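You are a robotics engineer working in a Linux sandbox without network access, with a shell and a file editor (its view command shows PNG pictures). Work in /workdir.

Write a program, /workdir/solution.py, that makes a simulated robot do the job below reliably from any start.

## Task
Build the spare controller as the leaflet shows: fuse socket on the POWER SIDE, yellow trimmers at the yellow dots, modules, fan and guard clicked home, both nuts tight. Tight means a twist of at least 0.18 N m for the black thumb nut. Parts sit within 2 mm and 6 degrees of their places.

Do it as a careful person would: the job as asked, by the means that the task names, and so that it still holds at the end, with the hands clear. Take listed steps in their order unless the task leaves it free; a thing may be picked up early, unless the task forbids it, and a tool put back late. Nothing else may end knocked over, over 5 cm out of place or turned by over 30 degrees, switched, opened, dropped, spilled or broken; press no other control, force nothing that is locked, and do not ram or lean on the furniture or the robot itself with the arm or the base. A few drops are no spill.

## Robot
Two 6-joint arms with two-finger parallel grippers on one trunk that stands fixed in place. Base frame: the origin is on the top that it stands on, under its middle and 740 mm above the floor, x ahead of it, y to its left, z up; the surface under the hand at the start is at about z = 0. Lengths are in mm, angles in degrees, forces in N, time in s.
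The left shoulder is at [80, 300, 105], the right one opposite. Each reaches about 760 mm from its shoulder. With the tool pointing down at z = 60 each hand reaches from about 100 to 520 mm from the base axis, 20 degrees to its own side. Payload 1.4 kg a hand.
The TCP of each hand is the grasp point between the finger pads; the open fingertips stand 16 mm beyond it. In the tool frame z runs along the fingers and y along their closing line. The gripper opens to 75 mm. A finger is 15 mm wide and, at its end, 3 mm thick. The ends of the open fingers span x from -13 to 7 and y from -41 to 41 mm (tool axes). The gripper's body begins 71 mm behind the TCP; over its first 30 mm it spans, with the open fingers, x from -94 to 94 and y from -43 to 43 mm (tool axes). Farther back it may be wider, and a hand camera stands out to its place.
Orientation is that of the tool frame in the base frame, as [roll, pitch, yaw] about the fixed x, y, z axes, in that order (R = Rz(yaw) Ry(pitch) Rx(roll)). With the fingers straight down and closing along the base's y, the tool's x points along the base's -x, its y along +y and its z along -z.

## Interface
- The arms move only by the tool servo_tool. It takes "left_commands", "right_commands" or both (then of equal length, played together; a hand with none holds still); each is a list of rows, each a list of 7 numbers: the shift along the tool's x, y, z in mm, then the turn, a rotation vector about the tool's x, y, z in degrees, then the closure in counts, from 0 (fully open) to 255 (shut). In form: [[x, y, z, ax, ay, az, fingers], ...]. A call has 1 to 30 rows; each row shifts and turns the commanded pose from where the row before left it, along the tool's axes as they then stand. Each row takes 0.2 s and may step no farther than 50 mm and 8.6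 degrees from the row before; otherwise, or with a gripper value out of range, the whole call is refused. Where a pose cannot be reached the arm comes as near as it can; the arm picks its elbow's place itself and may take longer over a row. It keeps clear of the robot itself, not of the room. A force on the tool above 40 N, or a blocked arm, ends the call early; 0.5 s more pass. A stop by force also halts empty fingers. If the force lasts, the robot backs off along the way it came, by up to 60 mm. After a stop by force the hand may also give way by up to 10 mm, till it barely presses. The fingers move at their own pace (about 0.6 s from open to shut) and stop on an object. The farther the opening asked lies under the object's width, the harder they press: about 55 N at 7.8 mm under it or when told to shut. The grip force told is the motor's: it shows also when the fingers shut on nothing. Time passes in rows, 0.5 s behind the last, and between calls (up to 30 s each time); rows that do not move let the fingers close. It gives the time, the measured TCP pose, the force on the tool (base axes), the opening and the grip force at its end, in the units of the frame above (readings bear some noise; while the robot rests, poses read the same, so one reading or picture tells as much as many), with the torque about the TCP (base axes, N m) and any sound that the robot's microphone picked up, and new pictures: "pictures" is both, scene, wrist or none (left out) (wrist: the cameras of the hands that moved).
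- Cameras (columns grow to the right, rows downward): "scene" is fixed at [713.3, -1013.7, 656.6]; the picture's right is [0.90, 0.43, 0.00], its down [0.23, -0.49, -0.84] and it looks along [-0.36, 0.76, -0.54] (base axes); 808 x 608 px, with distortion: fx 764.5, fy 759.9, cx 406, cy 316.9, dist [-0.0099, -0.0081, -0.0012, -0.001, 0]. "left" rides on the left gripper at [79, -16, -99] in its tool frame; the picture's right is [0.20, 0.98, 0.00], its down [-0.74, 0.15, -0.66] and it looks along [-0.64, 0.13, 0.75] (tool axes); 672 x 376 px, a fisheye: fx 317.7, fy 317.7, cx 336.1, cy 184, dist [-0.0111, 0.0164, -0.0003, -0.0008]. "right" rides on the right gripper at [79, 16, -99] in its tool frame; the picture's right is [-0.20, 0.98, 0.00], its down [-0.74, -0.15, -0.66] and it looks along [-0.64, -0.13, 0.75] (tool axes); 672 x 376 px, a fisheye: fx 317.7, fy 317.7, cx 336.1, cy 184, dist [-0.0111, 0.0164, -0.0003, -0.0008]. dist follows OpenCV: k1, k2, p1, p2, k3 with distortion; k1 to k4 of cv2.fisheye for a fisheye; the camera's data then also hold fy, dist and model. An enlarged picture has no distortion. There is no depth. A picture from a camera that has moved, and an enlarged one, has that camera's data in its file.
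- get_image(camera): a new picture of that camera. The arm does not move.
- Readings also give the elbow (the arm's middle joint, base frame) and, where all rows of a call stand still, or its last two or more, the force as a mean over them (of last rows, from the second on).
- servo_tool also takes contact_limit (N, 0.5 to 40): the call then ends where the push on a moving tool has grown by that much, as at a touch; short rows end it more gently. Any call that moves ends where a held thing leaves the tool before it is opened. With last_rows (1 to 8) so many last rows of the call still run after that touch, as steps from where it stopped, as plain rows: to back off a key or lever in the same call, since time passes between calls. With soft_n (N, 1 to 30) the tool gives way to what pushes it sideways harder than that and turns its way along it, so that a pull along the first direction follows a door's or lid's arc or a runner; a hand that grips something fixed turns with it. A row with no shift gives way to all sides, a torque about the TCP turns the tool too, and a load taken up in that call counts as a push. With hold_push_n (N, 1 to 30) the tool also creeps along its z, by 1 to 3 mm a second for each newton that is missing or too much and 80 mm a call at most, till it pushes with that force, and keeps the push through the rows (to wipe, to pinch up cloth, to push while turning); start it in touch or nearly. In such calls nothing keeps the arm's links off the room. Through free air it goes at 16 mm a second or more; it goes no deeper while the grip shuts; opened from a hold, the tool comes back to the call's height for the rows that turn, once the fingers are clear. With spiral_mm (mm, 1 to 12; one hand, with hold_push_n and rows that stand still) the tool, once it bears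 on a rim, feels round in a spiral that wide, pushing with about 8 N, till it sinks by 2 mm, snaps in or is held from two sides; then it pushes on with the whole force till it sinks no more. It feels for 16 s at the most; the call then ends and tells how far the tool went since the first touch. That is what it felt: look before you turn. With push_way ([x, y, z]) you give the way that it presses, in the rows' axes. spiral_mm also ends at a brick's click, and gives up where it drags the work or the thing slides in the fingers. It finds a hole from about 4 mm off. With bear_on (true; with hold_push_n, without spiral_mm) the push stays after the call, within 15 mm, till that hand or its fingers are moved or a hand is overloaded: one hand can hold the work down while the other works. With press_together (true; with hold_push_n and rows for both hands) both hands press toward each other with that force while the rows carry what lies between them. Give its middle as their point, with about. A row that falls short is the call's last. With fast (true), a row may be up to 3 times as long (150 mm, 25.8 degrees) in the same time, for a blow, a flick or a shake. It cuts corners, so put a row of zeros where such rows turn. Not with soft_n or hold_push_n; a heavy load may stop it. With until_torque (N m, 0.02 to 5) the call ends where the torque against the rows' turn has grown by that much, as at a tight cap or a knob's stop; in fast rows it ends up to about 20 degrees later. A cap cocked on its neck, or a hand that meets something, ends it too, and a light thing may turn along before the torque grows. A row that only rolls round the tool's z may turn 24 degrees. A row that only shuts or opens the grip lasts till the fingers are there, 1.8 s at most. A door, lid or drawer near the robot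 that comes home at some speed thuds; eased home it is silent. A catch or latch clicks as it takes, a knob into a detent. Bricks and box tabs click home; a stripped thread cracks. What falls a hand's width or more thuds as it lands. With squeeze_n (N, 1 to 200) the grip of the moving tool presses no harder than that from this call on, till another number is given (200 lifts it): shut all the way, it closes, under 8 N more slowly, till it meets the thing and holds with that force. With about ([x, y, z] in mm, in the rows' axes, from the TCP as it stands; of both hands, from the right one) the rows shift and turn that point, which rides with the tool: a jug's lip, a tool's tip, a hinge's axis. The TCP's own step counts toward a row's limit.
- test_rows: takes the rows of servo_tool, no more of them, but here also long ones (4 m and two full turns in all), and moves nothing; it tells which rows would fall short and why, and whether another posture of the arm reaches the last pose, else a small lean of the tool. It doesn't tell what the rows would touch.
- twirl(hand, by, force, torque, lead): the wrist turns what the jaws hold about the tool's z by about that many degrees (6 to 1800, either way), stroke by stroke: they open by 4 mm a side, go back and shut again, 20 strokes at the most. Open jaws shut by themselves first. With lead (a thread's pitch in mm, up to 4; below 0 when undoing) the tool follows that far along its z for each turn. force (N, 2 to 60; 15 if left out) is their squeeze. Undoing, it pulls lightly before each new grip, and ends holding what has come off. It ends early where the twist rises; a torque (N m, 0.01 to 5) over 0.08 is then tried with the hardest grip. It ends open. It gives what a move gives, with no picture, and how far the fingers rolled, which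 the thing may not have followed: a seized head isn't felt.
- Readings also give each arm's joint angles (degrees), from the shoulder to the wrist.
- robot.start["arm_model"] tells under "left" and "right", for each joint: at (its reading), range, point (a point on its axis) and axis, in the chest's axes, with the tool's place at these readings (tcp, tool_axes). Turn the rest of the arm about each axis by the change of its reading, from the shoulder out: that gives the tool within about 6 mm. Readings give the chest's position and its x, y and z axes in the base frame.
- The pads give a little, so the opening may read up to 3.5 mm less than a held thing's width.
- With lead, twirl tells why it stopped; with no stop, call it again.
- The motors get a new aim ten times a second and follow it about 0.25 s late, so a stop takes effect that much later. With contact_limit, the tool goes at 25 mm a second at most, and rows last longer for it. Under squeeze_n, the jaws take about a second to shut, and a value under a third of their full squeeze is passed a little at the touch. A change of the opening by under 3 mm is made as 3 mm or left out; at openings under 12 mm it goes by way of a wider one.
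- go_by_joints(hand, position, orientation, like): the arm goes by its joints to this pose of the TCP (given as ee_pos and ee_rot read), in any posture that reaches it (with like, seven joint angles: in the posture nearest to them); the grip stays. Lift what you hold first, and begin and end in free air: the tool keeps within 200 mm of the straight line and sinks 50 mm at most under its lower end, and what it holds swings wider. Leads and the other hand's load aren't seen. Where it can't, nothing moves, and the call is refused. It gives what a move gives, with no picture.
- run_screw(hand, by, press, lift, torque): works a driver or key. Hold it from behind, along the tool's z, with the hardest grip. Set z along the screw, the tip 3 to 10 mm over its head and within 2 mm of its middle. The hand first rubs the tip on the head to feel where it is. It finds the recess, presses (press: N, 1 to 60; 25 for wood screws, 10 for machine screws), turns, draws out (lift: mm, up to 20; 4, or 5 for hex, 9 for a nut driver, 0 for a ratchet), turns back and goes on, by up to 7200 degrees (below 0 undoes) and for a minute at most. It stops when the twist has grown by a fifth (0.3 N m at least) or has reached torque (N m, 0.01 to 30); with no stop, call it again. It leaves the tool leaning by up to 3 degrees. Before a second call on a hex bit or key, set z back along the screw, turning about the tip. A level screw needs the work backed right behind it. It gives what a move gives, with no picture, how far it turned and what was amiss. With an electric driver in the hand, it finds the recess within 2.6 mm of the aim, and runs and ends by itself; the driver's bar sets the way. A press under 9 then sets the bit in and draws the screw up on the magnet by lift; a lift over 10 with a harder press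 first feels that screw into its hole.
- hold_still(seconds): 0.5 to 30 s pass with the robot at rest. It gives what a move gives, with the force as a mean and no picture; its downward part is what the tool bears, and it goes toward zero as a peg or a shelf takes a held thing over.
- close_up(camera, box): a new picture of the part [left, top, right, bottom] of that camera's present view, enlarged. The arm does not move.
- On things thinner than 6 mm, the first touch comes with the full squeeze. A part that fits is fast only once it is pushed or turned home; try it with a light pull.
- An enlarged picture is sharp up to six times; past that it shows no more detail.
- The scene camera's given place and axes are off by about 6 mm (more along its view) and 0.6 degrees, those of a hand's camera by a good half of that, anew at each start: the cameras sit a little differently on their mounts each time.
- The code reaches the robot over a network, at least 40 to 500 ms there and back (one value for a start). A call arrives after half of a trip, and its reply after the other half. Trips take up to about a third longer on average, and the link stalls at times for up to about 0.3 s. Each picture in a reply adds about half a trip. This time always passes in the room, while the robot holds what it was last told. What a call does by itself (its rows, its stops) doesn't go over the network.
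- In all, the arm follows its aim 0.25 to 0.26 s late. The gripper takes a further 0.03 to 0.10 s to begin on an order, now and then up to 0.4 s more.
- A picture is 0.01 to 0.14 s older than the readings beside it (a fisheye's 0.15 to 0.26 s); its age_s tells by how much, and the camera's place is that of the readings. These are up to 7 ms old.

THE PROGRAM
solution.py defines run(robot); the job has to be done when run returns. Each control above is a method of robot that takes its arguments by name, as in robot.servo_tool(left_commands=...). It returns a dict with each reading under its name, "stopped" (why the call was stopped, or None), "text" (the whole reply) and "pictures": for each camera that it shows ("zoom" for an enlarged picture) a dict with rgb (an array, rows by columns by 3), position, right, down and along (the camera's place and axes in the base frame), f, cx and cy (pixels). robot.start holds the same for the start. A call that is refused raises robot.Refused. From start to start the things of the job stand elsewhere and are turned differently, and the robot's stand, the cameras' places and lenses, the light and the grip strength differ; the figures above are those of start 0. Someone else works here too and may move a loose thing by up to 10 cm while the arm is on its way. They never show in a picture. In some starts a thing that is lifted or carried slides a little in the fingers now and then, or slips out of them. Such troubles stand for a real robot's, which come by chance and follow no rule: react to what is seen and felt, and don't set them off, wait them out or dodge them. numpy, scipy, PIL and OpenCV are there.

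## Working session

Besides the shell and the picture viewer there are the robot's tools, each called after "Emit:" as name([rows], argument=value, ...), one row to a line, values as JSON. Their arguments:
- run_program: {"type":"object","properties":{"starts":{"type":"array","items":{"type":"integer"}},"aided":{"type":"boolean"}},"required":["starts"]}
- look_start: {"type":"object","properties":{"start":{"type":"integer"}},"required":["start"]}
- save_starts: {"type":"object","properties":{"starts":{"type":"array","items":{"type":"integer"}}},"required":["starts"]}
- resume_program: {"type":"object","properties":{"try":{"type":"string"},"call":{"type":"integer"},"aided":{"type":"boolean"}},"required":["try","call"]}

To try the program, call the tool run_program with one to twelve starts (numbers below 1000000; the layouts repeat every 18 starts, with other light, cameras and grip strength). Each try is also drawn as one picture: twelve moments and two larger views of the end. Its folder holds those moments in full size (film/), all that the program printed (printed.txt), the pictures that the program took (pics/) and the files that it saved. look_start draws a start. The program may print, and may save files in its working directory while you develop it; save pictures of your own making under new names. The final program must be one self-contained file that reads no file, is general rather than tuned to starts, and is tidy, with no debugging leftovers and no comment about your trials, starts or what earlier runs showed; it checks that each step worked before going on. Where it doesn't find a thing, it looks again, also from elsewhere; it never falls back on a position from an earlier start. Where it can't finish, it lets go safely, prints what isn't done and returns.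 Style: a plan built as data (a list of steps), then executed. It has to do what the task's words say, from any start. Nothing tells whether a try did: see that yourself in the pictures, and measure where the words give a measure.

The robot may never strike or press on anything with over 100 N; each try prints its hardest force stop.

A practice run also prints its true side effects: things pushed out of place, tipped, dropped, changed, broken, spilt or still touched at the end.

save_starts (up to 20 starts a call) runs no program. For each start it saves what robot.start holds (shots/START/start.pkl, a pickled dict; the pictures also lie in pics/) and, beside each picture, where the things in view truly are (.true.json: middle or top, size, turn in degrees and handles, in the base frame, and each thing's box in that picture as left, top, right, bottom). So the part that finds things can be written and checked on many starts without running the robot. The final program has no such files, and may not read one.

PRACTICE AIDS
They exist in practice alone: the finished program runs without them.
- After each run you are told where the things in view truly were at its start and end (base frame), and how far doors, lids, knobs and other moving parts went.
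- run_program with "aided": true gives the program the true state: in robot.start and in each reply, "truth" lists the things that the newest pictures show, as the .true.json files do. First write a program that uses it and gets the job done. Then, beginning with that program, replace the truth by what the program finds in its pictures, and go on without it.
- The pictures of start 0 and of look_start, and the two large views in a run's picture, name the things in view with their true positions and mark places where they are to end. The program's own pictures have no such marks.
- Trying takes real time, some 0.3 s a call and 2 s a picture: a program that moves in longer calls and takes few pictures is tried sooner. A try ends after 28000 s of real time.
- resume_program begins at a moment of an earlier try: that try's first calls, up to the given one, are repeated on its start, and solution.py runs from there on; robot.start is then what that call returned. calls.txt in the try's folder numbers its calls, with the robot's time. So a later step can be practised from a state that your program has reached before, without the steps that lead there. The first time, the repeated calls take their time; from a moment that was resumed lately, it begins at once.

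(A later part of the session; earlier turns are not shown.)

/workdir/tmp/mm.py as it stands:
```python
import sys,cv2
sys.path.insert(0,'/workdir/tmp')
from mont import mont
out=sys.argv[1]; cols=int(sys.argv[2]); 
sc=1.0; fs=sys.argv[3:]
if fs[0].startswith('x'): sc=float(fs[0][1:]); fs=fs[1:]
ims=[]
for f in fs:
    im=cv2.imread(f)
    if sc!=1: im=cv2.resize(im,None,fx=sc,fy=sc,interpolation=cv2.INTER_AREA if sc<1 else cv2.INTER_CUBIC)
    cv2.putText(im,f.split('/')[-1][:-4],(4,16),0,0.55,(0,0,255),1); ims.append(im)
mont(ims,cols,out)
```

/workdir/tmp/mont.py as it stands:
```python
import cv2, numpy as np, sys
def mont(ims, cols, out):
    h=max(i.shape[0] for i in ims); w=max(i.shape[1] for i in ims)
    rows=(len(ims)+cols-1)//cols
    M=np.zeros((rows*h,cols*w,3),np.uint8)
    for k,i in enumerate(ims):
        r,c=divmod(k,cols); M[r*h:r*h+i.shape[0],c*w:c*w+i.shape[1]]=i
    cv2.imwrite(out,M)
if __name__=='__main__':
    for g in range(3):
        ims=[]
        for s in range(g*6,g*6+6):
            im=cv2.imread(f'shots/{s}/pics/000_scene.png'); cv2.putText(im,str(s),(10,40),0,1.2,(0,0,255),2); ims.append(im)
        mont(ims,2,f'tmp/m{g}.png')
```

Emit:
run_program(starts=[90,99,98,93,92,94,95,97,91,96])

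```text
start 90: the program ran to its end; ended at 2876 s after 1039 calls; force stops 0; side effects: none; picture: runs/046_start90/film.png
truly, at the start (base frame, mm): circuit board middle [185.0, -197.0, 10.0], turned 51.0 degrees; blue hood middle [299.0, 84.0, 23.0], turned 129.0 degrees; motor driver middle [565.0, -261.0, 8.0], turned 27.0 degrees; motor driver middle [651.0, -318.0, 8.0], turned 49.0 degrees; motor driver middle [757.0, -340.0, 8.0], turned -166.0 degrees; motor driver middle [428.0, -218.0, 12.0], turned -117.0 degrees; motor driver middle [378.0, -226.0, 12.0], turned -53.0 degrees; red fuse middle [318.0, -395.0, 4.0], turned 168.0 degrees; terminal block middle [402.0, -76.0, 7.0], turned -18.0 degrees; radio module middle [385.0, -460.0, 8.0], turned 175.0 degrees; black fan middle [570.0, -146.0, 10.0], turned 113.0 degrees; white fan guard middle [644.0, -247.0, 5.0], turned 147.0 degrees; black thumb nut middle [465.0, -36.0, 8.0], turned -20.0 degrees; black thumb nut middle [393.0, -315.0, 8.0], turned 164.0 degrees; leaflet middle [611.0, 45.0, 133.0], turned -45.0 degrees; l-shaped letter middle [718.0, -562.0, 9.0], turned 125.0 degrees
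truly, at the end (base frame, mm): circuit board middle [374.0, -306.0, 11.0], turned 132.0 degrees; blue hood middle [299.0, 84.0, 23.0], turned 129.0 degrees; motor driver middle [565.0, -261.0, 8.0], turned 27.0 degrees; motor driver middle [651.0, -318.0, 8.0], turned 49.0 degrees; motor driver middle [757.0, -340.0, 8.0], turned -166.0 degrees; motor driver middle [287.0, -285.0, 12.0], turned -120.0 degrees; motor driver middle [321.0, -312.0, 8.0], turned -109.0 degrees; red fuse middle [318.0, -395.0, 4.0], turned 168.0 degrees; terminal block middle [402.0, -76.0, 7.0], turned -18.0 degrees; radio module middle [385.0, -460.0, 8.0], turned 175.0 degrees; black fan middle [570.0, -146.0, 10.0], turned 113.0 degrees; white fan guard middle [644.0, -247.0, 5.0], turned 147.0 degrees; black thumb nut middle [465.0, -36.0, 8.0], turned -20.0 degrees; leaflet middle [-211.0, 570.0, 133.0], turned -46.0 degrees; blue motor plate middle [-211.0, 298.0, 6.0], turned -49.0 degrees; roller base middle [-375.0, 375.0, 51.0], turned -45.0 degrees
board: the driver is not where it was
board: the right arm was stopped: stopped in row 6 (right hand): the held thing left the tool; the commanded pose is now the measured one
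board: the board is nowhere to be found
board: the board is nowhere to be found
board: the board is nowhere to be found
board: the board is nowhere to be found
board: the board is nowhere to be found
board: the left arm was stopped: stopped in row 8 (left hand): the arm was blocked (upper arm on something outside); the commanded pose is now the measured one
board: the left arm was stopped: stopped in row 6 (left hand): the arm was blocked (upper arm on something outside); the commanded pose is now the measured one
board: the board is nowhere to be found
Not done: board, driver 1, driver 2, driver 3, driver 4, driver 5, radio, terminal block, fuse, hood, fan, guard, nut 1, nut 2

start 99: the program ran to its end; ended at 2317 s after 1021 calls; force stops 0; side effects: none; picture: runs/046_start99/film.png
truly, at the start (base frame, mm): circuit board middle [159.0, -36.0, 18.0], turned 39.0 degrees; blue hood middle [330.0, 50.0, 23.0], turned -34.0 degrees; motor driver middle [432.0, -187.0, 12.0], turned -52.0 degrees; motor driver middle [380.0, -466.0, 8.0], turned -111.0 degrees; motor driver middle [512.0, -147.0, 8.0], turned 26.0 degrees; motor driver middle [713.0, -262.0, 8.0], turned 55.0 degrees; motor driver middle [275.0, -187.0, 8.0], turned 172.0 degrees; red fuse middle [338.0, -276.0, 4.0], turned 113.0 degrees; terminal block middle [639.0, -260.0, 7.0], turned 146.0 degrees; radio module middle [570.0, -276.0, 8.0], turned -124.0 degrees; black fan middle [592.0, -168.0, 10.0], turned 176.0 degrees; white fan guard middle [660.0, -321.0, 5.0], turned -57.0 degrees; black thumb nut middle [447.0, -113.0, 8.0], turned -134.0 degrees; black thumb nut middle [524.0, -69.0, 8.0], turned 89.0 degrees; leaflet middle [611.0, 45.0, 133.0],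 turned -45.0 degrees; stepper motor middle [-123.0, 228.0, 36.0], turned 55.0 degrees
truly, at the end (base frame, mm): circuit board middle [385.0, -181.0, 20.0], turned -45.0 degrees; blue hood middle [385.0, -180.0, 38.0], turned 135.0 degrees; motor driver middle [404.0, -162.0, 24.0], turned -45.0 degrees; motor driver middle [385.0, -143.0, 24.0], turned -45.0 degrees; motor driver middle [440.0, -198.0, 24.0], turned -45.0 degrees; terminal block middle [360.0, -205.0, 23.0], turned -45.0 degrees; radio module middle [394.0, -236.0, 22.0], turned -45.0 degrees; black fan middle [385.0, -180.0, 61.0], turned 135.0 degrees; white fan guard middle [385.0, -180.0, 69.0], turned -135.0 degrees; black thumb nut middle [337.0, -132.0, 58.0], turned 155.0 degrees; black thumb nut middle [433.0, -228.0, 58.0], turned -127.0 degrees; leaflet middle [-192.0, 558.0, 133.0], turned -45.0 degrees; blue motor plate middle [-211.0, 298.0, 6.0], turned -49.0 degrees; roller base middle [-375.0, 375.0, 51.0], turned -45.0 degrees; stepper motor middle [-123.0, 228.0, 36.0], turned 55.0 degrees
driver 5: the driver has slipped
The controller is built.

start 98: the program ran to its end; ended at 2768 s after 1161 calls; force stops 0; side effects: none; picture: runs/046_start98/film.png
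truly, at the start (base frame, mm): circuit board middle [176.0, -143.0, 10.0], turned 172.0 degrees; blue hood middle [323.0, 38.0, 23.0], turned -42.0 degrees; motor driver middle [665.0, -216.0, 8.0], turned -120.0 degrees; motor driver middle [502.0, -249.0, 8.0], turned 70.0 degrees; motor driver middle [495.0, -444.0, 8.0], turned -164.0 degrees; motor driver middle [386.0, -138.0, 12.0], turned -54.0 degrees; motor driver middle [448.0, -104.0, 8.0], turned 122.0 degrees; red fuse middle [382.0, -368.0, 4.0], turned 6.0 degrees; terminal block middle [715.0, -301.0, 7.0], turned -134.0 degrees; radio module middle [742.0, -390.0, 8.0], turned 60.0 degrees; black fan middle [580.0, -218.0, 10.0], turned 136.0 degrees; white fan guard middle [739.0, -186.0, 5.0], turned -134.0 degrees; black thumb nut middle [407.0, -52.0, 8.0], turned 1.0 degrees; black thumb nut middle [495.0, -73.0, 8.0], turned 8.0 degrees; leaflet middle [577.0, 59.0, 133.0], turned -46.0 degrees; l-shaped letter middle [718.0, -562.0, 9.0], turned 125.0 degrees
truly, at the end (base frame, mm): circuit board middle [384.0, -180.0, 20.0], turned -45.0 degrees; blue hood middle [384.0, -181.0, 38.0], turned -45.0 degrees; motor driver middle [422.0, -180.0, 24.0], turned -46.0 degrees; motor driver middle [404.0, -161.0, 24.0], turned -45.0 degrees; motor driver middle [385.0, -143.0, 24.0], turned -45.0 degrees; motor driver middle [367.0, -124.0, 24.0], turned -45.0 degrees; terminal block middle [360.0, -205.0, 23.0], turned 135.0 degrees; radio module middle [394.0, -235.0, 22.0], turned 135.0 degrees; black fan middle [384.0, -181.0, 61.0], turned -45.0 degrees; white fan guard middle [384.0, -181.0, 69.0], turned -135.0 degrees; black thumb nut middle [337.0, -132.0, 58.0], turned -177.0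 degrees; black thumb nut middle [433.0, -228.0, 58.0], turned 146.0 degrees; blue motor plate middle [-211.0, 298.0, 6.0], turned -49.0 degrees; stepper motor middle [-123.0, 228.0, 36.0], turned 55.0 degrees
driver 3: the fingers missed the driver
driver 4: the driver is not where it was
The controller is built.

start 93: the program ran to its end; ended at 2260 s after 1056 calls; force stops 0; side effects: none; picture: runs/046_start93/film.png
truly, at the start (base frame, mm): circuit board middle [105.0, 568.0, 10.0], turned -6.0 degrees; blue hood middle [404.0, 720.0, 23.0], turned -71.0 degrees; motor driver middle [164.0, 317.0, 8.0], turned 135.0 degrees; motor driver middle [445.0, 112.0, 8.0], turned -136.0 degrees; motor driver middle [479.0, 258.0, 8.0], turned -130.0 degrees; motor driver middle [137.0, 254.0, 8.0], turned 169.0 degrees; red fuse middle [134.0, 428.0, 4.0], turned 90.0 degrees; terminal block middle [309.0, 381.0, 16.0], turned 76.0 degrees; radio module middle [182.0, 239.0, 8.0], turned -28.0 degrees; black fan middle [432.0, 337.0, 10.0], turned 70.0 degrees; white fan guard middle [389.0, 193.0, 5.0], turned 84.0 degrees; black thumb nut middle [433.0, 526.0, 8.0], turned -2.0 degrees; black thumb nut middle [429.0, 469.0, 8.0], turned 171.0 degrees; routed sign board middle [295.0, -400.0, 9.0], turned -90.0 degrees; o-shaped letter middle [430.0, -135.0, 9.0], turned -70.0 degrees; e-shaped letter middle [345.0, -135.0, 9.0], turned -115.0 degrees
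truly, at the end (base frame, mm): blue hood middle [294.0, 450.0, 38.0], turned -90.0 degrees; motor driver middle [323.0, 449.0, 24.0], turned -90.0 degrees; motor driver middle [323.0, 501.0, 24.0], turned -90.0 degrees; terminal block middle [261.0, 449.0, 23.0], turned 91.0 degrees; black fan middle [294.0, 450.0, 61.0], turned 90.0 degrees; white fan guard middle [294.0, 450.0, 69.0], turned -180.0 degrees; black thumb nut middle [295.0, 518.0, 58.0], turned 4.0 degrees; black thumb nut middle [295.0, 382.0, 58.0], turned -26.0 degrees
driver 1: the left arm was stopped: stopped in row 19 (left hand): the held thing left the tool; the commanded pose is now the measured one
radio: the left arm was stopped: stopped in row 26 (left hand): the held thing left the tool; the commanded pose is now the measured one
The controller is built.

start 92: the program ran to its end; ended at 1607 s after 719 calls; force stops 0; side effects: none; picture: runs/046_start92/film.png
truly, at the start (base frame, mm): circuit board middle [143.0, -91.0, 16.0], turned 161.0 degrees; blue hood middle [296.0, 50.0, 23.0], turned -52.0 degrees; motor driver middle [429.0, -450.0, 8.0], turned 23.0 degrees; motor driver middle [671.0, -261.0, 8.0], turned 119.0 degrees; motor driver middle [651.0, -349.0, 8.0], turned -81.0 degrees; motor driver middle [306.0, -196.0, 8.0], turned -9.0 degrees; motor driver middle [345.0, -298.0, 8.0], turned 34.0 degrees; red fuse middle [506.0, -180.0, 4.0], turned 121.0 degrees; terminal block middle [290.0, -271.0, 7.0], turned 2.0 degrees; radio module middle [511.0, -587.0, 8.0], turned 111.0 degrees; black fan middle [635.0, -211.0, 10.0], turned -153.0 degrees; white fan guard middle [682.0, -441.0, 5.0], turned -52.0 degrees; black thumb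 nut middle [419.0, -53.0, 8.0], turned -29.0 degrees; black thumb nut middle [577.0, -123.0, 8.0], turned 17.0 degrees; leaflet middle [617.0, 36.0, 133.0], turned -46.0 degrees; l-shaped letter middle [718.0, -562.0, 9.0], turned 125.0 degrees
truly, at the end (base frame, mm): circuit board middle [384.0, -180.0, 20.0], turned -45.0 degrees; blue hood middle [296.0, 50.0, 23.0], turned -52.0 degrees; motor driver middle [429.0, -450.0, 8.0], turned 23.0 degrees; motor driver middle [671.0, -261.0, 8.0], turned 119.0 degrees; motor driver middle [651.0, -349.0, 8.0], turned -81.0 degrees; motor driver middle [306.0, -196.0, 8.0], turned -9.0 degrees; motor driver middle [345.0, -298.0, 8.0], turned 34.0 degrees; red fuse middle [506.0, -180.0, 4.0], turned 121.0 degrees; terminal block middle [290.0, -271.0, 7.0], turned 2.0 degrees; radio module middle [511.0, -587.0, 8.0], turned 111.0 degrees; black fan middle [635.0, -211.0, 10.0], turned -153.0 degrees; white fan guard middle [682.0, -441.0, 5.0], turned -52.0 degrees; black thumb nut middle [419.0, -53.0, 8.0], turned -29.0 degrees; black thumb nut middle [577.0, -123.0, 8.0], turned 17.0 degrees; leaflet middle [-192.0, 558.0, 133.0], turned -45.0 degrees; blue motor plate middle [-211.0, 298.0, 6.0], turned -49.0 degrees
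board: the right arm was stopped: stopped in row 6 (right hand): the held thing left the tool; the commanded pose is now the measured one
board: the board does not go in
board: the board does not sit in its place
board: the left hand's camera does not find the base
board: the left hand's camera does not find the base
board: the left hand's camera does not find the base
board: the left hand's camera does not find the base
board: the left hand's camera does not find the base
board: the left hand's camera does not find the base
board: the left hand's camera does not find the base
Not done: board, driver 1, driver 2, driver 3, driver 4, driver 5, radio, terminal block, fuse, hood, fan, guard, nut 1, nut 2

start 94: the program ran to its end; ended at 2533 s after 1080 calls; force stops 0; side effects: none; picture: runs/046_start94/film.png
truly, at the start (base frame, mm): circuit board middle [188.0, 641.0, 17.0], turned -11.0 degrees; blue hood middle [478.0, 805.0, 23.0], turned -124.0 degrees; motor driver middle [468.0, 49.0, 8.0], turned 97.0 degrees; motor driver middle [395.0, 161.0, 8.0], turned 31.0 degrees; motor driver middle [459.0, 431.0, 8.0], turned 134.0 degrees; motor driver middle [451.0, 149.0, 8.0], turned -44.0 degrees; motor driver middle [266.0, 443.0, 14.0], turned -23.0 degrees; red fuse middle [177.0, 248.0, 4.0], turned 36.0 degrees; terminal block middle [406.0, 415.0, 7.0], turned 132.0 degrees; black fan middle [381.0, 252.0, 10.0], turned 121.0 degrees; white fan guard middle [489.0, 165.0, 5.0], turned -79.0 degrees; black thumb nut middle [342.0, 636.0, 8.0], turned 79.0 degrees; black thumb nut middle [448.0, 310.0, 8.0], turned -173.0 degrees; routed sign board middle [295.0, -400.0, 9.0], turned -90.0 degrees; o-shaped letter middle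 [430.0, -135.0, 9.0], turned -70.0 degrees; e-shaped letter middle [345.0, -135.0, 9.0], turned -115.0 degrees
truly, at the end (base frame, mm): circuit board middle [295.0, 449.0, 20.0], turned -90.0 degrees; blue hood middle [294.0, 450.0, 38.0], turned 90.0 degrees; motor driver middle [322.0, 397.0, 24.0], turned -90.0 degrees; motor driver middle [322.0, 449.0, 24.0], turned -90.0 degrees; motor driver middle [322.0, 475.0, 24.0], turned -90.0 degrees; motor driver middle [322.0, 423.0, 24.0], turned -90.0 degrees; motor driver middle [322.0, 501.0, 24.0], turned -89.0 degrees; terminal block middle [260.0, 449.0, 23.0], turned 90.0 degrees; black fan middle [294.0, 450.0, 61.0], turned -180.0 degrees; white fan guard middle [294.0, 450.0, 69.0], turned 0.0 degrees; black thumb nut middle [295.0, 518.0, 58.0], turned -5.0 degrees; black thumb nut middle [295.0, 382.0, 58.0], turned 131.0 degrees
board: the driver is not where it was
hood: the hood is not to be made out over the base
The controller is built.

start 95: the program ran to its end; ended at 3063 s after 1351 calls; force stops 0; side effects: none; picture: runs/046_start95/film.png
truly, at the start (base frame, mm): circuit board middle [264.0, 391.0, 16.0], turned 106.0 degrees; blue hood middle [475.0, 376.0, 23.0], turned 6.0 degrees; motor driver middle [126.0, -244.0, 8.0], turned -168.0 degrees; motor driver middle [192.0, 124.0, 8.0], turned -67.0 degrees; motor driver middle [574.0, -273.0, 8.0], turned -57.0 degrees; motor driver middle [145.0, -20.0, 8.0], turned -90.0 degrees; motor driver middle [570.0, -200.0, 8.0], turned -74.0 degrees; red fuse middle [204.0, -108.0, 4.0], turned 108.0 degrees; terminal block middle [309.0, -318.0, 7.0], turned -177.0 degrees; radio module middle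 [153.0, -183.0, 8.0], turned -106.0 degrees; black fan middle [453.0, -76.0, 10.0], turned -30.0 degrees; white fan guard middle [402.0, -179.0, 5.0], turned 89.0 degrees; black thumb nut middle [395.0, 165.0, 8.0], turned 166.0 degrees; black thumb nut middle [392.0, 74.0, 8.0], turned -78.0 degrees; t-shaped letter middle [345.0, -455.0, 9.0], turned 175.0 degrees; l-shaped letter middle [260.0, -455.0, 9.0], turned 80.0 degrees
truly, at the end (base frame, mm): circuit board middle [294.0, 51.0, 20.0], turned -90.0 degrees; blue hood middle [296.0, 50.0, 38.0], turned -90.0 degrees; terminal block middle [259.0, 51.0, 23.0], turned -90.0 degrees; black fan middle [296.0, 50.0, 61.0], turned 0.0 degrees; white fan guard middle [296.0, 50.0, 69.0], turned 180.0 degrees; black thumb nut middle [295.0, -18.0, 58.0], turned -94.0 degrees; black thumb nut middle [295.0, 118.0, 58.0], turned -170.0 degrees; orange cable clip middle [65.0, 695.0, 13.0], turned -90.0 degrees
driver 4: the right arm was stopped: out of reach
driver 4: the driver is not where it was
driver 4: the right arm was stopped: out of reach
radio: the right arm was stopped: stopped in row 4 (right hand): the held thing left the tool; the commanded pose is now the measured one
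terminal block: the right arm was stopped: stopped in row 19 (right hand): the held thing left the tool; the commanded pose is now the measured one
The controller is built.

start 97: the program ran to its end; ended at 1911 s after 960 calls; force stops 0; side effects: none; picture: runs/046_start97/film.png
truly, at the start (base frame, mm): circuit board middle [232.0, -125.0, 17.0], turned 49.0 degrees; blue hood middle [255.0, 108.0, 23.0], turned -36.0 degrees; motor driver middle [416.0, -381.0, 8.0], turned -131.0 degrees; motor driver middle [357.0, -47.0, 8.0], turned 162.0 degrees; motor driver middle [586.0, -513.0, 8.0], turned 84.0 degrees; motor driver middle [301.0, -241.0, 8.0], turned 32.0 degrees; motor driver middle [437.0, -274.0, 8.0], turned 153.0 degrees; red fuse middle [321.0, -370.0, 4.0], turned -21.0 degrees; terminal block middle [529.0, -529.0, 7.0], turned -142.0 degrees; radio module middle [632.0, -188.0, 8.0], turned -122.0 degrees; black fan middle [717.0, -217.0, 10.0], turned -34.0 degrees; white fan guard middle [719.0, -406.0, 5.0], turned -142.0 degrees; black thumb nut middle [427.0, 28.0, 8.0], turned 82.0 degrees; black thumb nut middle [548.0, -252.0, 8.0], turned 169.0 degrees; leaflet middle [611.0, 45.0, 133.0], turned -45.0 degrees; l-shaped letter middle [718.0, -562.0, 9.0], turned 125.0 degrees
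truly, at the end (base frame, mm): circuit board middle [385.0, -180.0, 20.0], turned -45.0 degrees; blue hood middle [384.0, -181.0, 38.0], turned 135.0 degrees; motor driver middle [367.0, -124.0, 24.0], turned -44.0 degrees; radio module middle [395.0, -235.0, 23.0], turned 135.0 degrees; black fan middle [384.0, -181.0, 61.0], turned 45.0 degrees; white fan guard middle [384.0, -181.0, 69.0], turned -135.0 degrees; black thumb nut middle [337.0, -132.0, 58.0], turned 103.0 degrees; black thumb nut middle [433.0, -228.0, 58.0], turned -91.0 degrees; stepper motor middle [-123.0, 228.0, 36.0], turned 55.0 degrees
driver 1: the fingers missed the driver
The controller is built.

start 91: the program ran to its end; ended at 2645 s after 1168 calls; force stops 0; side effects: none; picture: runs/046_start91/film.png
truly, at the start (base frame, mm): circuit board middle [121.0, 44.0, 16.0], turned 129.0 degrees; blue hood middle [340.0, 220.0, 23.0], turned 20.0 degrees; motor driver middle [229.0, -155.0, 8.0], turned -111.0 degrees; motor driver middle [701.0, -306.0, 8.0], turned -30.0 degrees; motor driver middle [691.0, -411.0, 8.0], turned -97.0 degrees; motor driver middle [438.0, -394.0, 8.0], turned 47.0 degrees; motor driver middle [379.0, -267.0, 8.0], turned -31.0 degrees; red fuse middle [522.0, -237.0, 4.0], turned -82.0 degrees; terminal block middle [357.0, -172.0, 11.0], turned -19.0 degrees; radio module middle [591.0, -540.0, 8.0], turned 141.0 degrees; black fan middle [622.0, -205.0, 10.0], turned 105.0 degrees; white fan guard middle [762.0, -269.0, 5.0], turned 64.0 degrees; black thumb nut middle [451.0, -105.0, 8.0], turned 85.0 degrees; black thumb nut middle [468.0, -41.0, 8.0], turned -59.0 degrees; leaflet middle [611.0, 45.0, 133.0],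 turned -45.0 degrees; l-shaped letter middle [718.0, -562.0, 9.0], turned 125.0 degrees
truly, at the end (base frame, mm): circuit board middle [385.0, -181.0, 20.0], turned -45.0 degrees; blue hood middle [385.0, -181.0, 38.0], turned -45.0 degrees; motor driver middle [423.0, -180.0, 24.0], turned -45.0 degrees; motor driver middle [441.0, -198.0, 24.0], turned -45.0 degrees; red fuse middle [329.0, -172.0, 23.0], turned -46.0 degrees; terminal block middle [360.0, -206.0, 23.0], turned -45.0 degrees; black fan middle [385.0, -181.0, 61.0], turned -135.0 degrees; white fan guard middle [385.0, -181.0, 69.0], turned 45.0 degrees; black thumb nut middle [433.0, -228.0, 58.0], turned -124.0 degrees; black thumb nut middle [337.0, -132.0, 58.0], turned 40.0 degrees; leaflet middle [-192.0, 558.0, 133.0], turned -45.0 degrees; blue motor plate middle [-211.0, 298.0, 6.0], turned -49.0 degrees; stepper motor middle [-123.0, 228.0, 36.0], turned 55.0 degrees
board: the board is not where it was
board: the right arm was stopped: out of reach
The controller is built.

start 96: the program ran to its end; ended at 2283 s after 1120 calls; force stops 2, the hardest at 40 N; side effects: none; picture: runs/046_start96/film.png
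truly, at the start (base frame, mm): circuit board middle [159.0, 655.0, 10.0], turned -82.0 degrees; blue hood middle [414.0, 862.0, 23.0], turned 74.0 degrees; motor driver middle [419.0, 338.0, 8.0], turned 144.0 degrees; motor driver middle [378.0, 264.0, 8.0], turned -99.0 degrees; motor driver middle [383.0, 555.0, 8.0], turned -51.0 degrees; motor driver middle [280.0, 500.0, 12.0], turned 84.0 degrees; motor driver middle [373.0, 139.0, 8.0], turned -50.0 degrees; red fuse middle [104.0, 430.0, 4.0], turned 59.0 degrees; terminal block middle [465.0, 621.0, 7.0], turned -151.0 degrees; radio module middle [205.0, 180.0, 8.0], turned 169.0 degrees; black fan middle [376.0, 419.0, 10.0], turned -69.0 degrees; white fan guard middle [478.0, 200.0, 5.0], turned 88.0 degrees; black thumb nut middle [389.0, 613.0, 8.0], turned 41.0 degrees; black thumb nut middle [474.0, 510.0, 8.0], turned 98.0 degrees; routed sign board middle [295.0, -300.0, 9.0], turned -90.0 degrees; leaflet middle [599.0, -300.0, 133.0], turned -90.0 degrees
truly, at the end (base frame, mm): circuit board middle [295.0, 550.0, 20.0], turned -90.0 degrees; blue hood middle [296.0, 549.0, 38.0], turned 90.0 degrees; motor driver middle [322.0, 550.0, 24.0], turned -90.0 degrees; motor driver middle [322.0, 524.0, 24.0], turned -90.0 degrees; motor driver middle [322.0, 576.0, 24.0], turned -90.0 degrees; motor driver middle [322.0, 498.0, 24.0], turned -90.0 degrees; red fuse middle [263.0, 596.0, 23.0], turned 90.0 degrees; terminal block middle [260.0, 550.0, 23.0], turned 91.0 degrees; black fan middle [296.0, 549.0, 61.0], turned -90.0 degrees; white fan guard middle [296.0, 549.0, 69.0], turned -90.0 degrees; black thumb nut middle [295.0, 482.0, 58.0], turned 107.0 degrees; black thumb nut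 middle [295.0, 618.0, 58.0], turned -91.0 degrees
driver 2: the fingers missed the driver
fuse: the left arm was stopped: out of reach
The controller is built.
```

```bash
cd /workdir; grep -v -E ' lag ' runs/046_start90/log.txt | grep -v -E "spot (dr|nut|fuse|ra|fan|gu|tray|hood)" | cut -c1-230 | awk '$1>=130' | head -60; ls runs/046_start90/v | grep jpg | sed -n 28,50p | tr '\n' ' '
```

```text
131 spot terminal block 0.98x0.91/0.91 [397.5 -87.5   6.5   4.3]
131 survey  [ 367.9 -187.4   14.6]
147 spot terminal block 0.90x0.92/1.00 [394.9 -87.8   6.5   1.1]
147 survey  [ 379.5 -191.2    0. ]
150 survey  [ 373.5 -417.4    0. ]
153 survey  [ 489.6 -307.3    0. ]
156 survey  [ 263.4 -301.3    0. ]
159 spot terminal block 0.89x0.92/1.00 [395.7 -86.2   6.5   0.2]
159 survey  [269.4 -75.1   0. ]
162 spot terminal block 0.94x0.98/0.98 [398.6 -85.6   6.5   0.7]
162 survey  [495.5 -81.1   0. ]
165 survey  [ 605.7 -197.2    0. ]
172 survey  [ 153.3 -185.2    0. ]
175 spot terminal block 0.96x0.95/1.00 [394.2 -85.6   6.5  -3.6]
175 survey  [385.4  35.    0. ]
178 survey  [ 147.3 -411.4    0. ]
181 survey  [275.3 151.1   0. ]
184 survey  [ -72.9 -179.3    0. ]
191 survey  [ 257.4 -527.5    0. ]
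197 survey  [159.2  41.    0. ]
204 survey  [ 599.7 -423.4    0. ]
212 survey  [-66.9  46.9   0. ]
219 survey  [ 715.8 -313.3    0. ]
222 survey  [ 43.2 -69.1   0. ]
225 survey  [ 367.5 -643.6    0. ]
232 survey  [391.4 261.2   0. ]
240 survey  [ 49.1 157.    0. ]
243 survey  [ 831.8 -203.2    0. ]
246 survey  [ 709.8 -539.5    0. ]
249 survey  [ 477.6 -759.7    0. ]
253 survey  [165.2 267.2   0. ]
257 survey  [ 825.9 -429.4    0. ]
262 survey  [-183.   -63.2    0. ]
269 survey  [281.3 377.3   0. ]
269 TROUBLE board  the board is nowhere to be found @ persist>fit>fetch>find>search
289 spot terminal block 0.91x0.92/0.99 [395.7 -88.9   6.5   1.8]
289 survey  [ 379.5 -191.2    0. ]
292 survey  [ 373.5 -417.4    0. ]
295 survey  [ 489.6 -307.3    0. ]
298 survey  [ 263.4 -301.3    0. ]
301 survey  [269.4 -75.1   0. ]
304 survey  [495.5 -81.1   0. ]
307 survey  [ 605.7 -197.2    0. ]
314 survey  [385.4  35.    0. ]
317 survey  [ 153.3 -185.2    0. ]
322 survey  [ 147.3 -411.4    0. ]
328 survey  [ 257.4 -527.5    0. ]
334 survey  [159.2  41.    0. ]
341 survey  [ 599.7 -423.4    0. ]
344 survey  [ 715.8 -313.3    0. ]
351 survey  [275.3 151.1   0. ]
354 survey  [ -72.9 -179.3    0. ]
361 survey  [ 43.2 -69.1   0. ]
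364 survey  [ 367.5 -643.6    0. ]
367 survey  [ 831.8 -203.2    0. ]
374 survey  [391.4 261.2   0. ]
381 survey  [ 709.8 -539.5    0. ]
384 survey  [ 477.6 -759.7    0. ]
387 survey  [ 825.9 -429.4    0. ]
391 survey  [165.2 267.2   0. ]
0128_survey.jpg 0131_survey.jpg 0147_survey.jpg 0150_survey.jpg 0153_survey.jpg 0156_survey.jpg 0159_survey.jpg 0162_survey.jpg 0165_survey.jpg 0172_survey.jpg 0175_survey.jpg 0178_survey.jpg 0181_survey.jpg 0184_survey.jpg 0191_survey.jpg 0197_survey.jpg 0204_survey.jpg 0212_survey.jpg 0219_survey.jpg 0222_survey.jpg 0225_survey.jpg 0232_survey.jpg 0240_survey.jpg 
```

```bash
cd /workdir; grep -v -E ' lag ' runs/046_start92/log.txt | grep -v -E "spot (dr|nut|fuse|ra|fan|gu|tray|hood)" | cut -c1-200 | awk '$1>=31' | head -110
```

```text
31 survey  [ 379.  -180.1   33. ]
31 CHECKPOINT bearings  [wall 143 cpu 26 mem 305] t=75
34 spot board 0.96x0.78/1.00 [132.7 -93.3  18.6   0. ]
34 survey  [137.5 -88.1  14.5]
34 route board right  [  2.3   8.   30.    3.7 132.7 -93.3  18.6]
37 sight board 0.95x0.76/0.95 [ 8.86 -3.66  4.73  0.14 -0.72  0.  ]
42 at grip  [ 0.78  0.54  0.01  0.05 -0.1  -0.08  4.18  0.01]
43 shut  [29.2 30.   0.7  0.9  0.5  0.2 -0.2  0. ]
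44    >  servo_tool stopped in row 6 (right hand): the held thing left the tool; the commanded pose is now the measured one STOPPED stopped in row 6 (right hand): the held thing left the tool; the com
44 TROUBLE board  the right arm was stopped: stopped in row 6 (right hand): the held thing left the tool; the commanded pose is now the measured one @ persist>fit>fetch>take>pick>lift>go
51 spot board 0.97x0.80/0.99 [136.2 -93.9  15.6   1.1]
51 survey  [140.7 -97.6  15.7]
51 route board right  [  2.5   8.   13.8   1.2 136.2 -93.9  15.6]
54 sight board 0.93x0.71/0.87 [ 3.57 -0.36  5.92 -0.12  0.01  0.27]
57 at grip  [-1.42  0.48  0.62 -0.03  0.04  0.11  1.25 -0.02]
59 shut  [13.3  13.8   0.24  0.59  0.61  0.13 -0.11 -0.09]
61 hold board 0.94x0.73/0.79 [ 0.72  0.02 -0.19 -0.18  0.02  0.17 13.3 ]
61 set down  [ 291.5 -374.8    0.     0.     3.     1.3    0.     1. ]
64 hold board 0.93x0.71/0.80 [ 0.17 -0.11  0.    0.02 -0.03 -0.05 13.3 ]
65    >  servo_tool stopped in row 7 (right hand): the force on the tool changed by as much as was asked; the commanded pose now lies on the row's line, as far along as the tool got STOPPED stopped in
65 touch  [ 8.   -0.78  0.61  7.69 -0.24  0.5   0.04 -1.2   0.5  -0.8 ]
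71 spot board 0.96x0.74/1.00 [ 289.9 -367.4   11.5   -0. ]
71 spot terminal block 0.83x0.97/1.00 [ 279.9 -263.9    6.5   -1.2]
71 survey  [ 290.5 -374.2   17.4]
71 route board right  [   1.3    8.    30.     1.2  289.9 -367.4   11.5]
74 sight board 0.93x0.75/0.90 [-0.49 -4.34  3.16 -0.02  0.12  0.11]
79 at grip  [-0.03 -0.25  1.12  0.08  0.17  0.11  1.17 -0.01]
81 shut  [29.2 30.   1.7 -1.   1.3 -0.1 -0.2 -0.1]
83 hold board 0.91x0.69/0.83 [ 0.2 -0.3 -0.3 -0.2  0.1 -0.1 29.2]
83 CHECKPOINT board held  [wall 295 cpu 53 mem 305] t=191
86 hold board 0.93x0.77/0.85 [-0.2  0.3  2.8  0.1  2.2  0.1 29.2]
87 sight base 0.57x0.93/0.54 [-0.79  0.7   0.12 -0.13  0.24  0.12]
87 line up  [ 0.6 -0.2 65.5 -1.8 -0.2 -0.8]
89 hold board 0.94x0.77/0.85 [ 0.2  0.2  0.1 -0.  -0.1  0.1 29.2]
90 sight base 0.74x0.86/0.55 [-2.47 -1.62  0.09 -0.41  0.46  0.13]
90 line up  [-1.2  3.6 64.1  1.8  0.   0. ]
94 before  [-0.3  2.2 64.2  1.  -0.   0. ]
95 enter  [-0.5  2.6 63.2  2.6 -0.2  0.1  1.4 -0.1 18.4]
96    >  servo_tool the right tool went since the first touch: [0.8, -1.1, 0.1]
96 spiral  [ 1.   1.4 64.   0.1 -0.   0.4 -3.  -1.1  9.1]
99 hold board 0.94x0.78/0.84 [ 0.1 -0.9  0.2 -0.2  0.1  0.1 29.2]
100 sight base 0.76x0.85/0.55 [-2.42 -1.2  -2.33 -0.28  0.51 -0.06]
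100 line up  [ 1.1  0.5 68.  -0.1  0.   0.2]
103 before  [ 0.2 -0.5 66.9  0.   0.1 -0. ]
104 enter  [-0.4 -0.2 65.2  2.2 -0.2  0.   1.8 -1.1 17.5]
105    >  servo_tool the right tool went since the first touch: [1.0, -2.4, -14.1] | stopped in row 8 (right hand): it sank and bears again, or is held from two sides; the commanded pose is now the me
105 spiral  [ 2.7 -2.1 52.9 -0.8 -0.7  0.  -0.1 -0.1 -1.3]
108 hold board 0.92x0.77/0.84 [-0.3  0.5 -0.6  0.1 -0.1 -0.  29.2]
109 sight base 0.55x0.92/0.54 [-0.28  1.98  0.26  0.35 -0.16  0.11]
109 line up  [ 1.6 -3.  66.1 -0.9 -0.4 -0.1]
112 before  [-0.3  0.4 68.7  0.2 -0.   0.2]
113 enter  [-0.2  1.3 63.4  2.4 -0.1 -0.1  1.8 -1.1 17.6]
114    >  servo_tool the right tool went since the first touch: [0.4, -0.7, 0.1]
114 spiral  [ 2.5 -0.8 63.9 -0.7 -0.1 -1.1 -3.  -0.2  8.4]
117 hold board 0.91x0.78/0.84 [-0.3  0.3  0.1 -0.1 -0.2  0.1 29.2]
118 sight base 0.73x0.86/0.55 [-2.79 -1.03  0.82 -0.37  0.45  0.18]
118 line up  [-0.3  2.8 65.2  0.8  0.1 -0.3]
120 before  [-0.   0.2 66.3  0.1  0.   0. ]
121 enter  [-0.5 -0.7 62.7  1.7 -0.1  0.1  3.4 -0.4 16.6]
122    >  servo_tool the right tool went since the first touch: [0.7, -1.1, -10.4] | stopped in row 8 (right hand): it sank and bears again, or is held from two sides; the commanded pose is now the me
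122 spiral  [ 3.1 -1.6 53.4  0.4 -4.1  0.3 -0.1 -0.2 -1.7]
124 TROUBLE board  the board does not go in @ persist>fit>offer>enter
127 set down  [ 320.  -377.8    0.     0.     1.9    1.1    0.     1. ]
130 hold board 0.91x0.71/0.85 [ 0.5 -0.2 -0.2  0.2 -0.3 -0.1 29.2]
131    >  servo_tool stopped in row 10 (right hand): the force on the tool changed by as much as was asked; the commanded pose now lies on the row's line, as far along as the tool got STOPPED stopped 
131 touch  [ 8.   -2.02  0.37  6.64 -0.04  0.71  0.23  0.    0.1  -0.6 ]
137 spot board 0.95x0.73/1.00 [ 314.4 -374.4   14.2    0. ]
137 spot terminal block 0.85x0.93/1.00 [ 276.7 -266.     6.5    2.4]
137 survey  [ 317.7 -377.3   16.4]
137 route board right  [   2.2    8.    30.     1.   314.4 -374.4   14.2]
140 sight board 0.94x0.76/0.91 [ 2.2  -2.54  1.14 -0.5   0.34  0.15]
143 at grip  [ 0.53 -0.46 -0.27 -0.08 -0.04 -0.1   1.3  -0.01]
144 shut  [29.2 30.   0.4  0.2 -0.6 -0.1 -0.   0.1]
146 hold board 0.93x0.70/0.84 [-0.6 -0.1 -0.   0.   0.1  0.  29.2]
146 CHECKPOINT board held  [wall 517 cpu 75 mem 305] t=363
149 hold board 0.89x0.77/0.85 [ 0.2  0.1  0.  -0.2 -0.  -0.1 29.2]
150 sight base 0.67x0.93/0.55 [-1.43  0.54  0.15  0.08  0.11 -0.03]
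150 line up  [ 3.2  1.1 73.5  0.6 -0.2 -0.1]
152 hold board 0.88x0.78/0.85 [ 0.2  0.2  0.1 -0.   0.1 -0.  29.2]
153 sight base 0.74x0.86/0.54 [-2.83 -1.25  0.19 -0.37  0.45  0.21]
153 line up  [-0.1  1.9 64.4  1.6  0.1 -0.3]
157 before  [ 0.3  1.4 64.8  1.  -0.  -0.2]
158 enter  [-0.4  1.3 63.5  2.3 -0.4 -0.1  4.5 -1.4 18. ]
159    >  servo_tool the right tool went since the first touch: [-2.0, -2.2, -47.1] | stopped in row 8 (right hand): it sank and bears again, or is held from two sides; the commanded pose is now the m
159 spiral  [ 4.59 -1.93 17.68  0.67 -7.51  0.08 -0.1   0.7  -0.2 ]
162    >  servo_tool stopped in row 5 (right hand): the force on the tool changed by as much as was asked; the commanded pose now lies on the row's line, as far along as the tool got STOPPED stopped i
162 touch  [ 8.    0.52 -1.97  8.19 -0.32 -0.06  0.07 -1.4  -0.2   0.  ]
165 CHECKPOINT board offered  [wall 579 cpu 80 mem 305] t=415
166 sight board 0.91x0.82/0.92 [-0.8  -0.34  0.43  0.34  0.25 -0.16]
167 sight base 0.56x0.74/0.60 [-0.11  1.33  2.26  0.09  0.04  0.12]
167 CHECK board  [ 2.19 -3.28  2.6  -0.73  0.02 -0.  ]
170 sight board 0.91x0.79/1.00 [-1.47 -1.67 -1.48  0.    0.05 -0.19]
171 sight base 0.64x0.79/0.67 [-0.15 -2.52  0.03 -0.07  0.07 -0.1 ]
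171 CHECK board  [ 0.51 -3.58  3.99 -0.63  0.15  0.02]
174 sight board 0.94x0.77/1.00 [ 0.08  0.89 -0.43  0.05 -0.07  0.  ]
175 sight base 0.67x0.76/0.60 [ 0.77  0.7  -2.44 -0.11  0.35 -0.04]
175 CHECK board  [ 1.57 -4.71  4.31 -0.32 -0.03 -0.04]
175 TROUBLE board  the board does not sit in its place @ persist>fit>rest>check
182 spot terminal block 0.99x0.95/1.00 [ 278.  -273.8    6.5    5.4]
182 survey  [ 375.  -184.8   26.4]
185 survey  [ 375.  -184.8   26.4]
201 survey  [ 379.  -180.1    0. ]
204 survey  [265.7 -67.2   0. ]
207 survey  [ 492.4 -293.     0. ]
210 survey  [ 605.3 -179.7    0. ]
213 survey  [378.6  46.2   0. ]
216 survey  [491.9 -66.8   0. ]
219 spot terminal block 0.89x0.98/1.00 [ 276.7 -265.1    6.5   -1. ]
219 survey  [ 266.1 -293.5    0. ]
222 survey  [265.2 159.1   0. ]
```

```bash
cd /workdir/tmp; R=../runs/046_start92/v; Q=../runs/046_start90/v; grep -v -E ' lag ' ../runs/046_start90/log.txt | grep -v -E "spot (dr|nut|fuse|ra|fan|gu|tray|hood)" | cut -c1-200 | awk '$1>=100 && $1<=131'; python mm.py a.png 4 x0.75 $R/0087*.jpg $R/0090*.jpg $R/0109*.jpg $R/0171*.jpg $R/0182*.jpg $Q/0128*.jpg $Q/0150*.jpg $Q/0153*.jpg
```

```text
101 calibrate 0.77x0.97/0.95 [ 0.34  1.15  1.63  0.09 -0.38 -0.07]
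101 trim  [-0.6   0.42  0.33 -0.66  2.14 -2.41  0.49]
104 calibrate 0.82x0.97/0.96 [ 0.2  -0.84  1.08 -0.15 -0.18  0.06]
104 trim  [-0.57  0.36  0.44 -0.79  2.2  -2.27  0.67]
107 spot board 0.91x0.81/1.00 [ 178.1 -205.    10.4   -0.1]
107 survey  [ 176.8 -201.7   18.3]
107 route board right  [   1.8    8.    30.    15.1  178.1 -205.    10.4]
114 sight board 0.94x0.77/0.96 [-1.52  3.32  1.18  0.38  0.38  0.27]
116 at grip  [ 0.17  0.9   0.33  0.42 -0.18  0.07 15.53 -0.27]
117 shut  [29.3 30.   0.1  1.   0.5  0.3 -0.2 -0.1]
119 hold board 0.87x0.77/0.86 [ 0.5 -0.7  0.3  0.5  0.   0.2 29.3]
119 CHECKPOINT board held  [wall 470 cpu 97 mem 299] t=310
121    >  servo_tool heard: thud | stopped in row 6 (right hand): the held thing left the tool; the commanded pose is now the measured one STOPPED stopped in row 6 (right hand): the held thing left th
121 TROUBLE board  the right arm was stopped: stopped in row 6 (right hand): the held thing left the tool; the commanded pose is now the measured one @ persist>fit>offer>enter>travel>go
128 spot terminal block 0.90x0.90/1.00 [398.8 -87.    6.5   1. ]
128 survey  [ 367.9 -187.4   14.6]
131 spot terminal block 0.98x0.91/0.91 [397.5 -87.5   6.5   4.3]
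131 survey  [ 367.9 -187.4   14.6]
```

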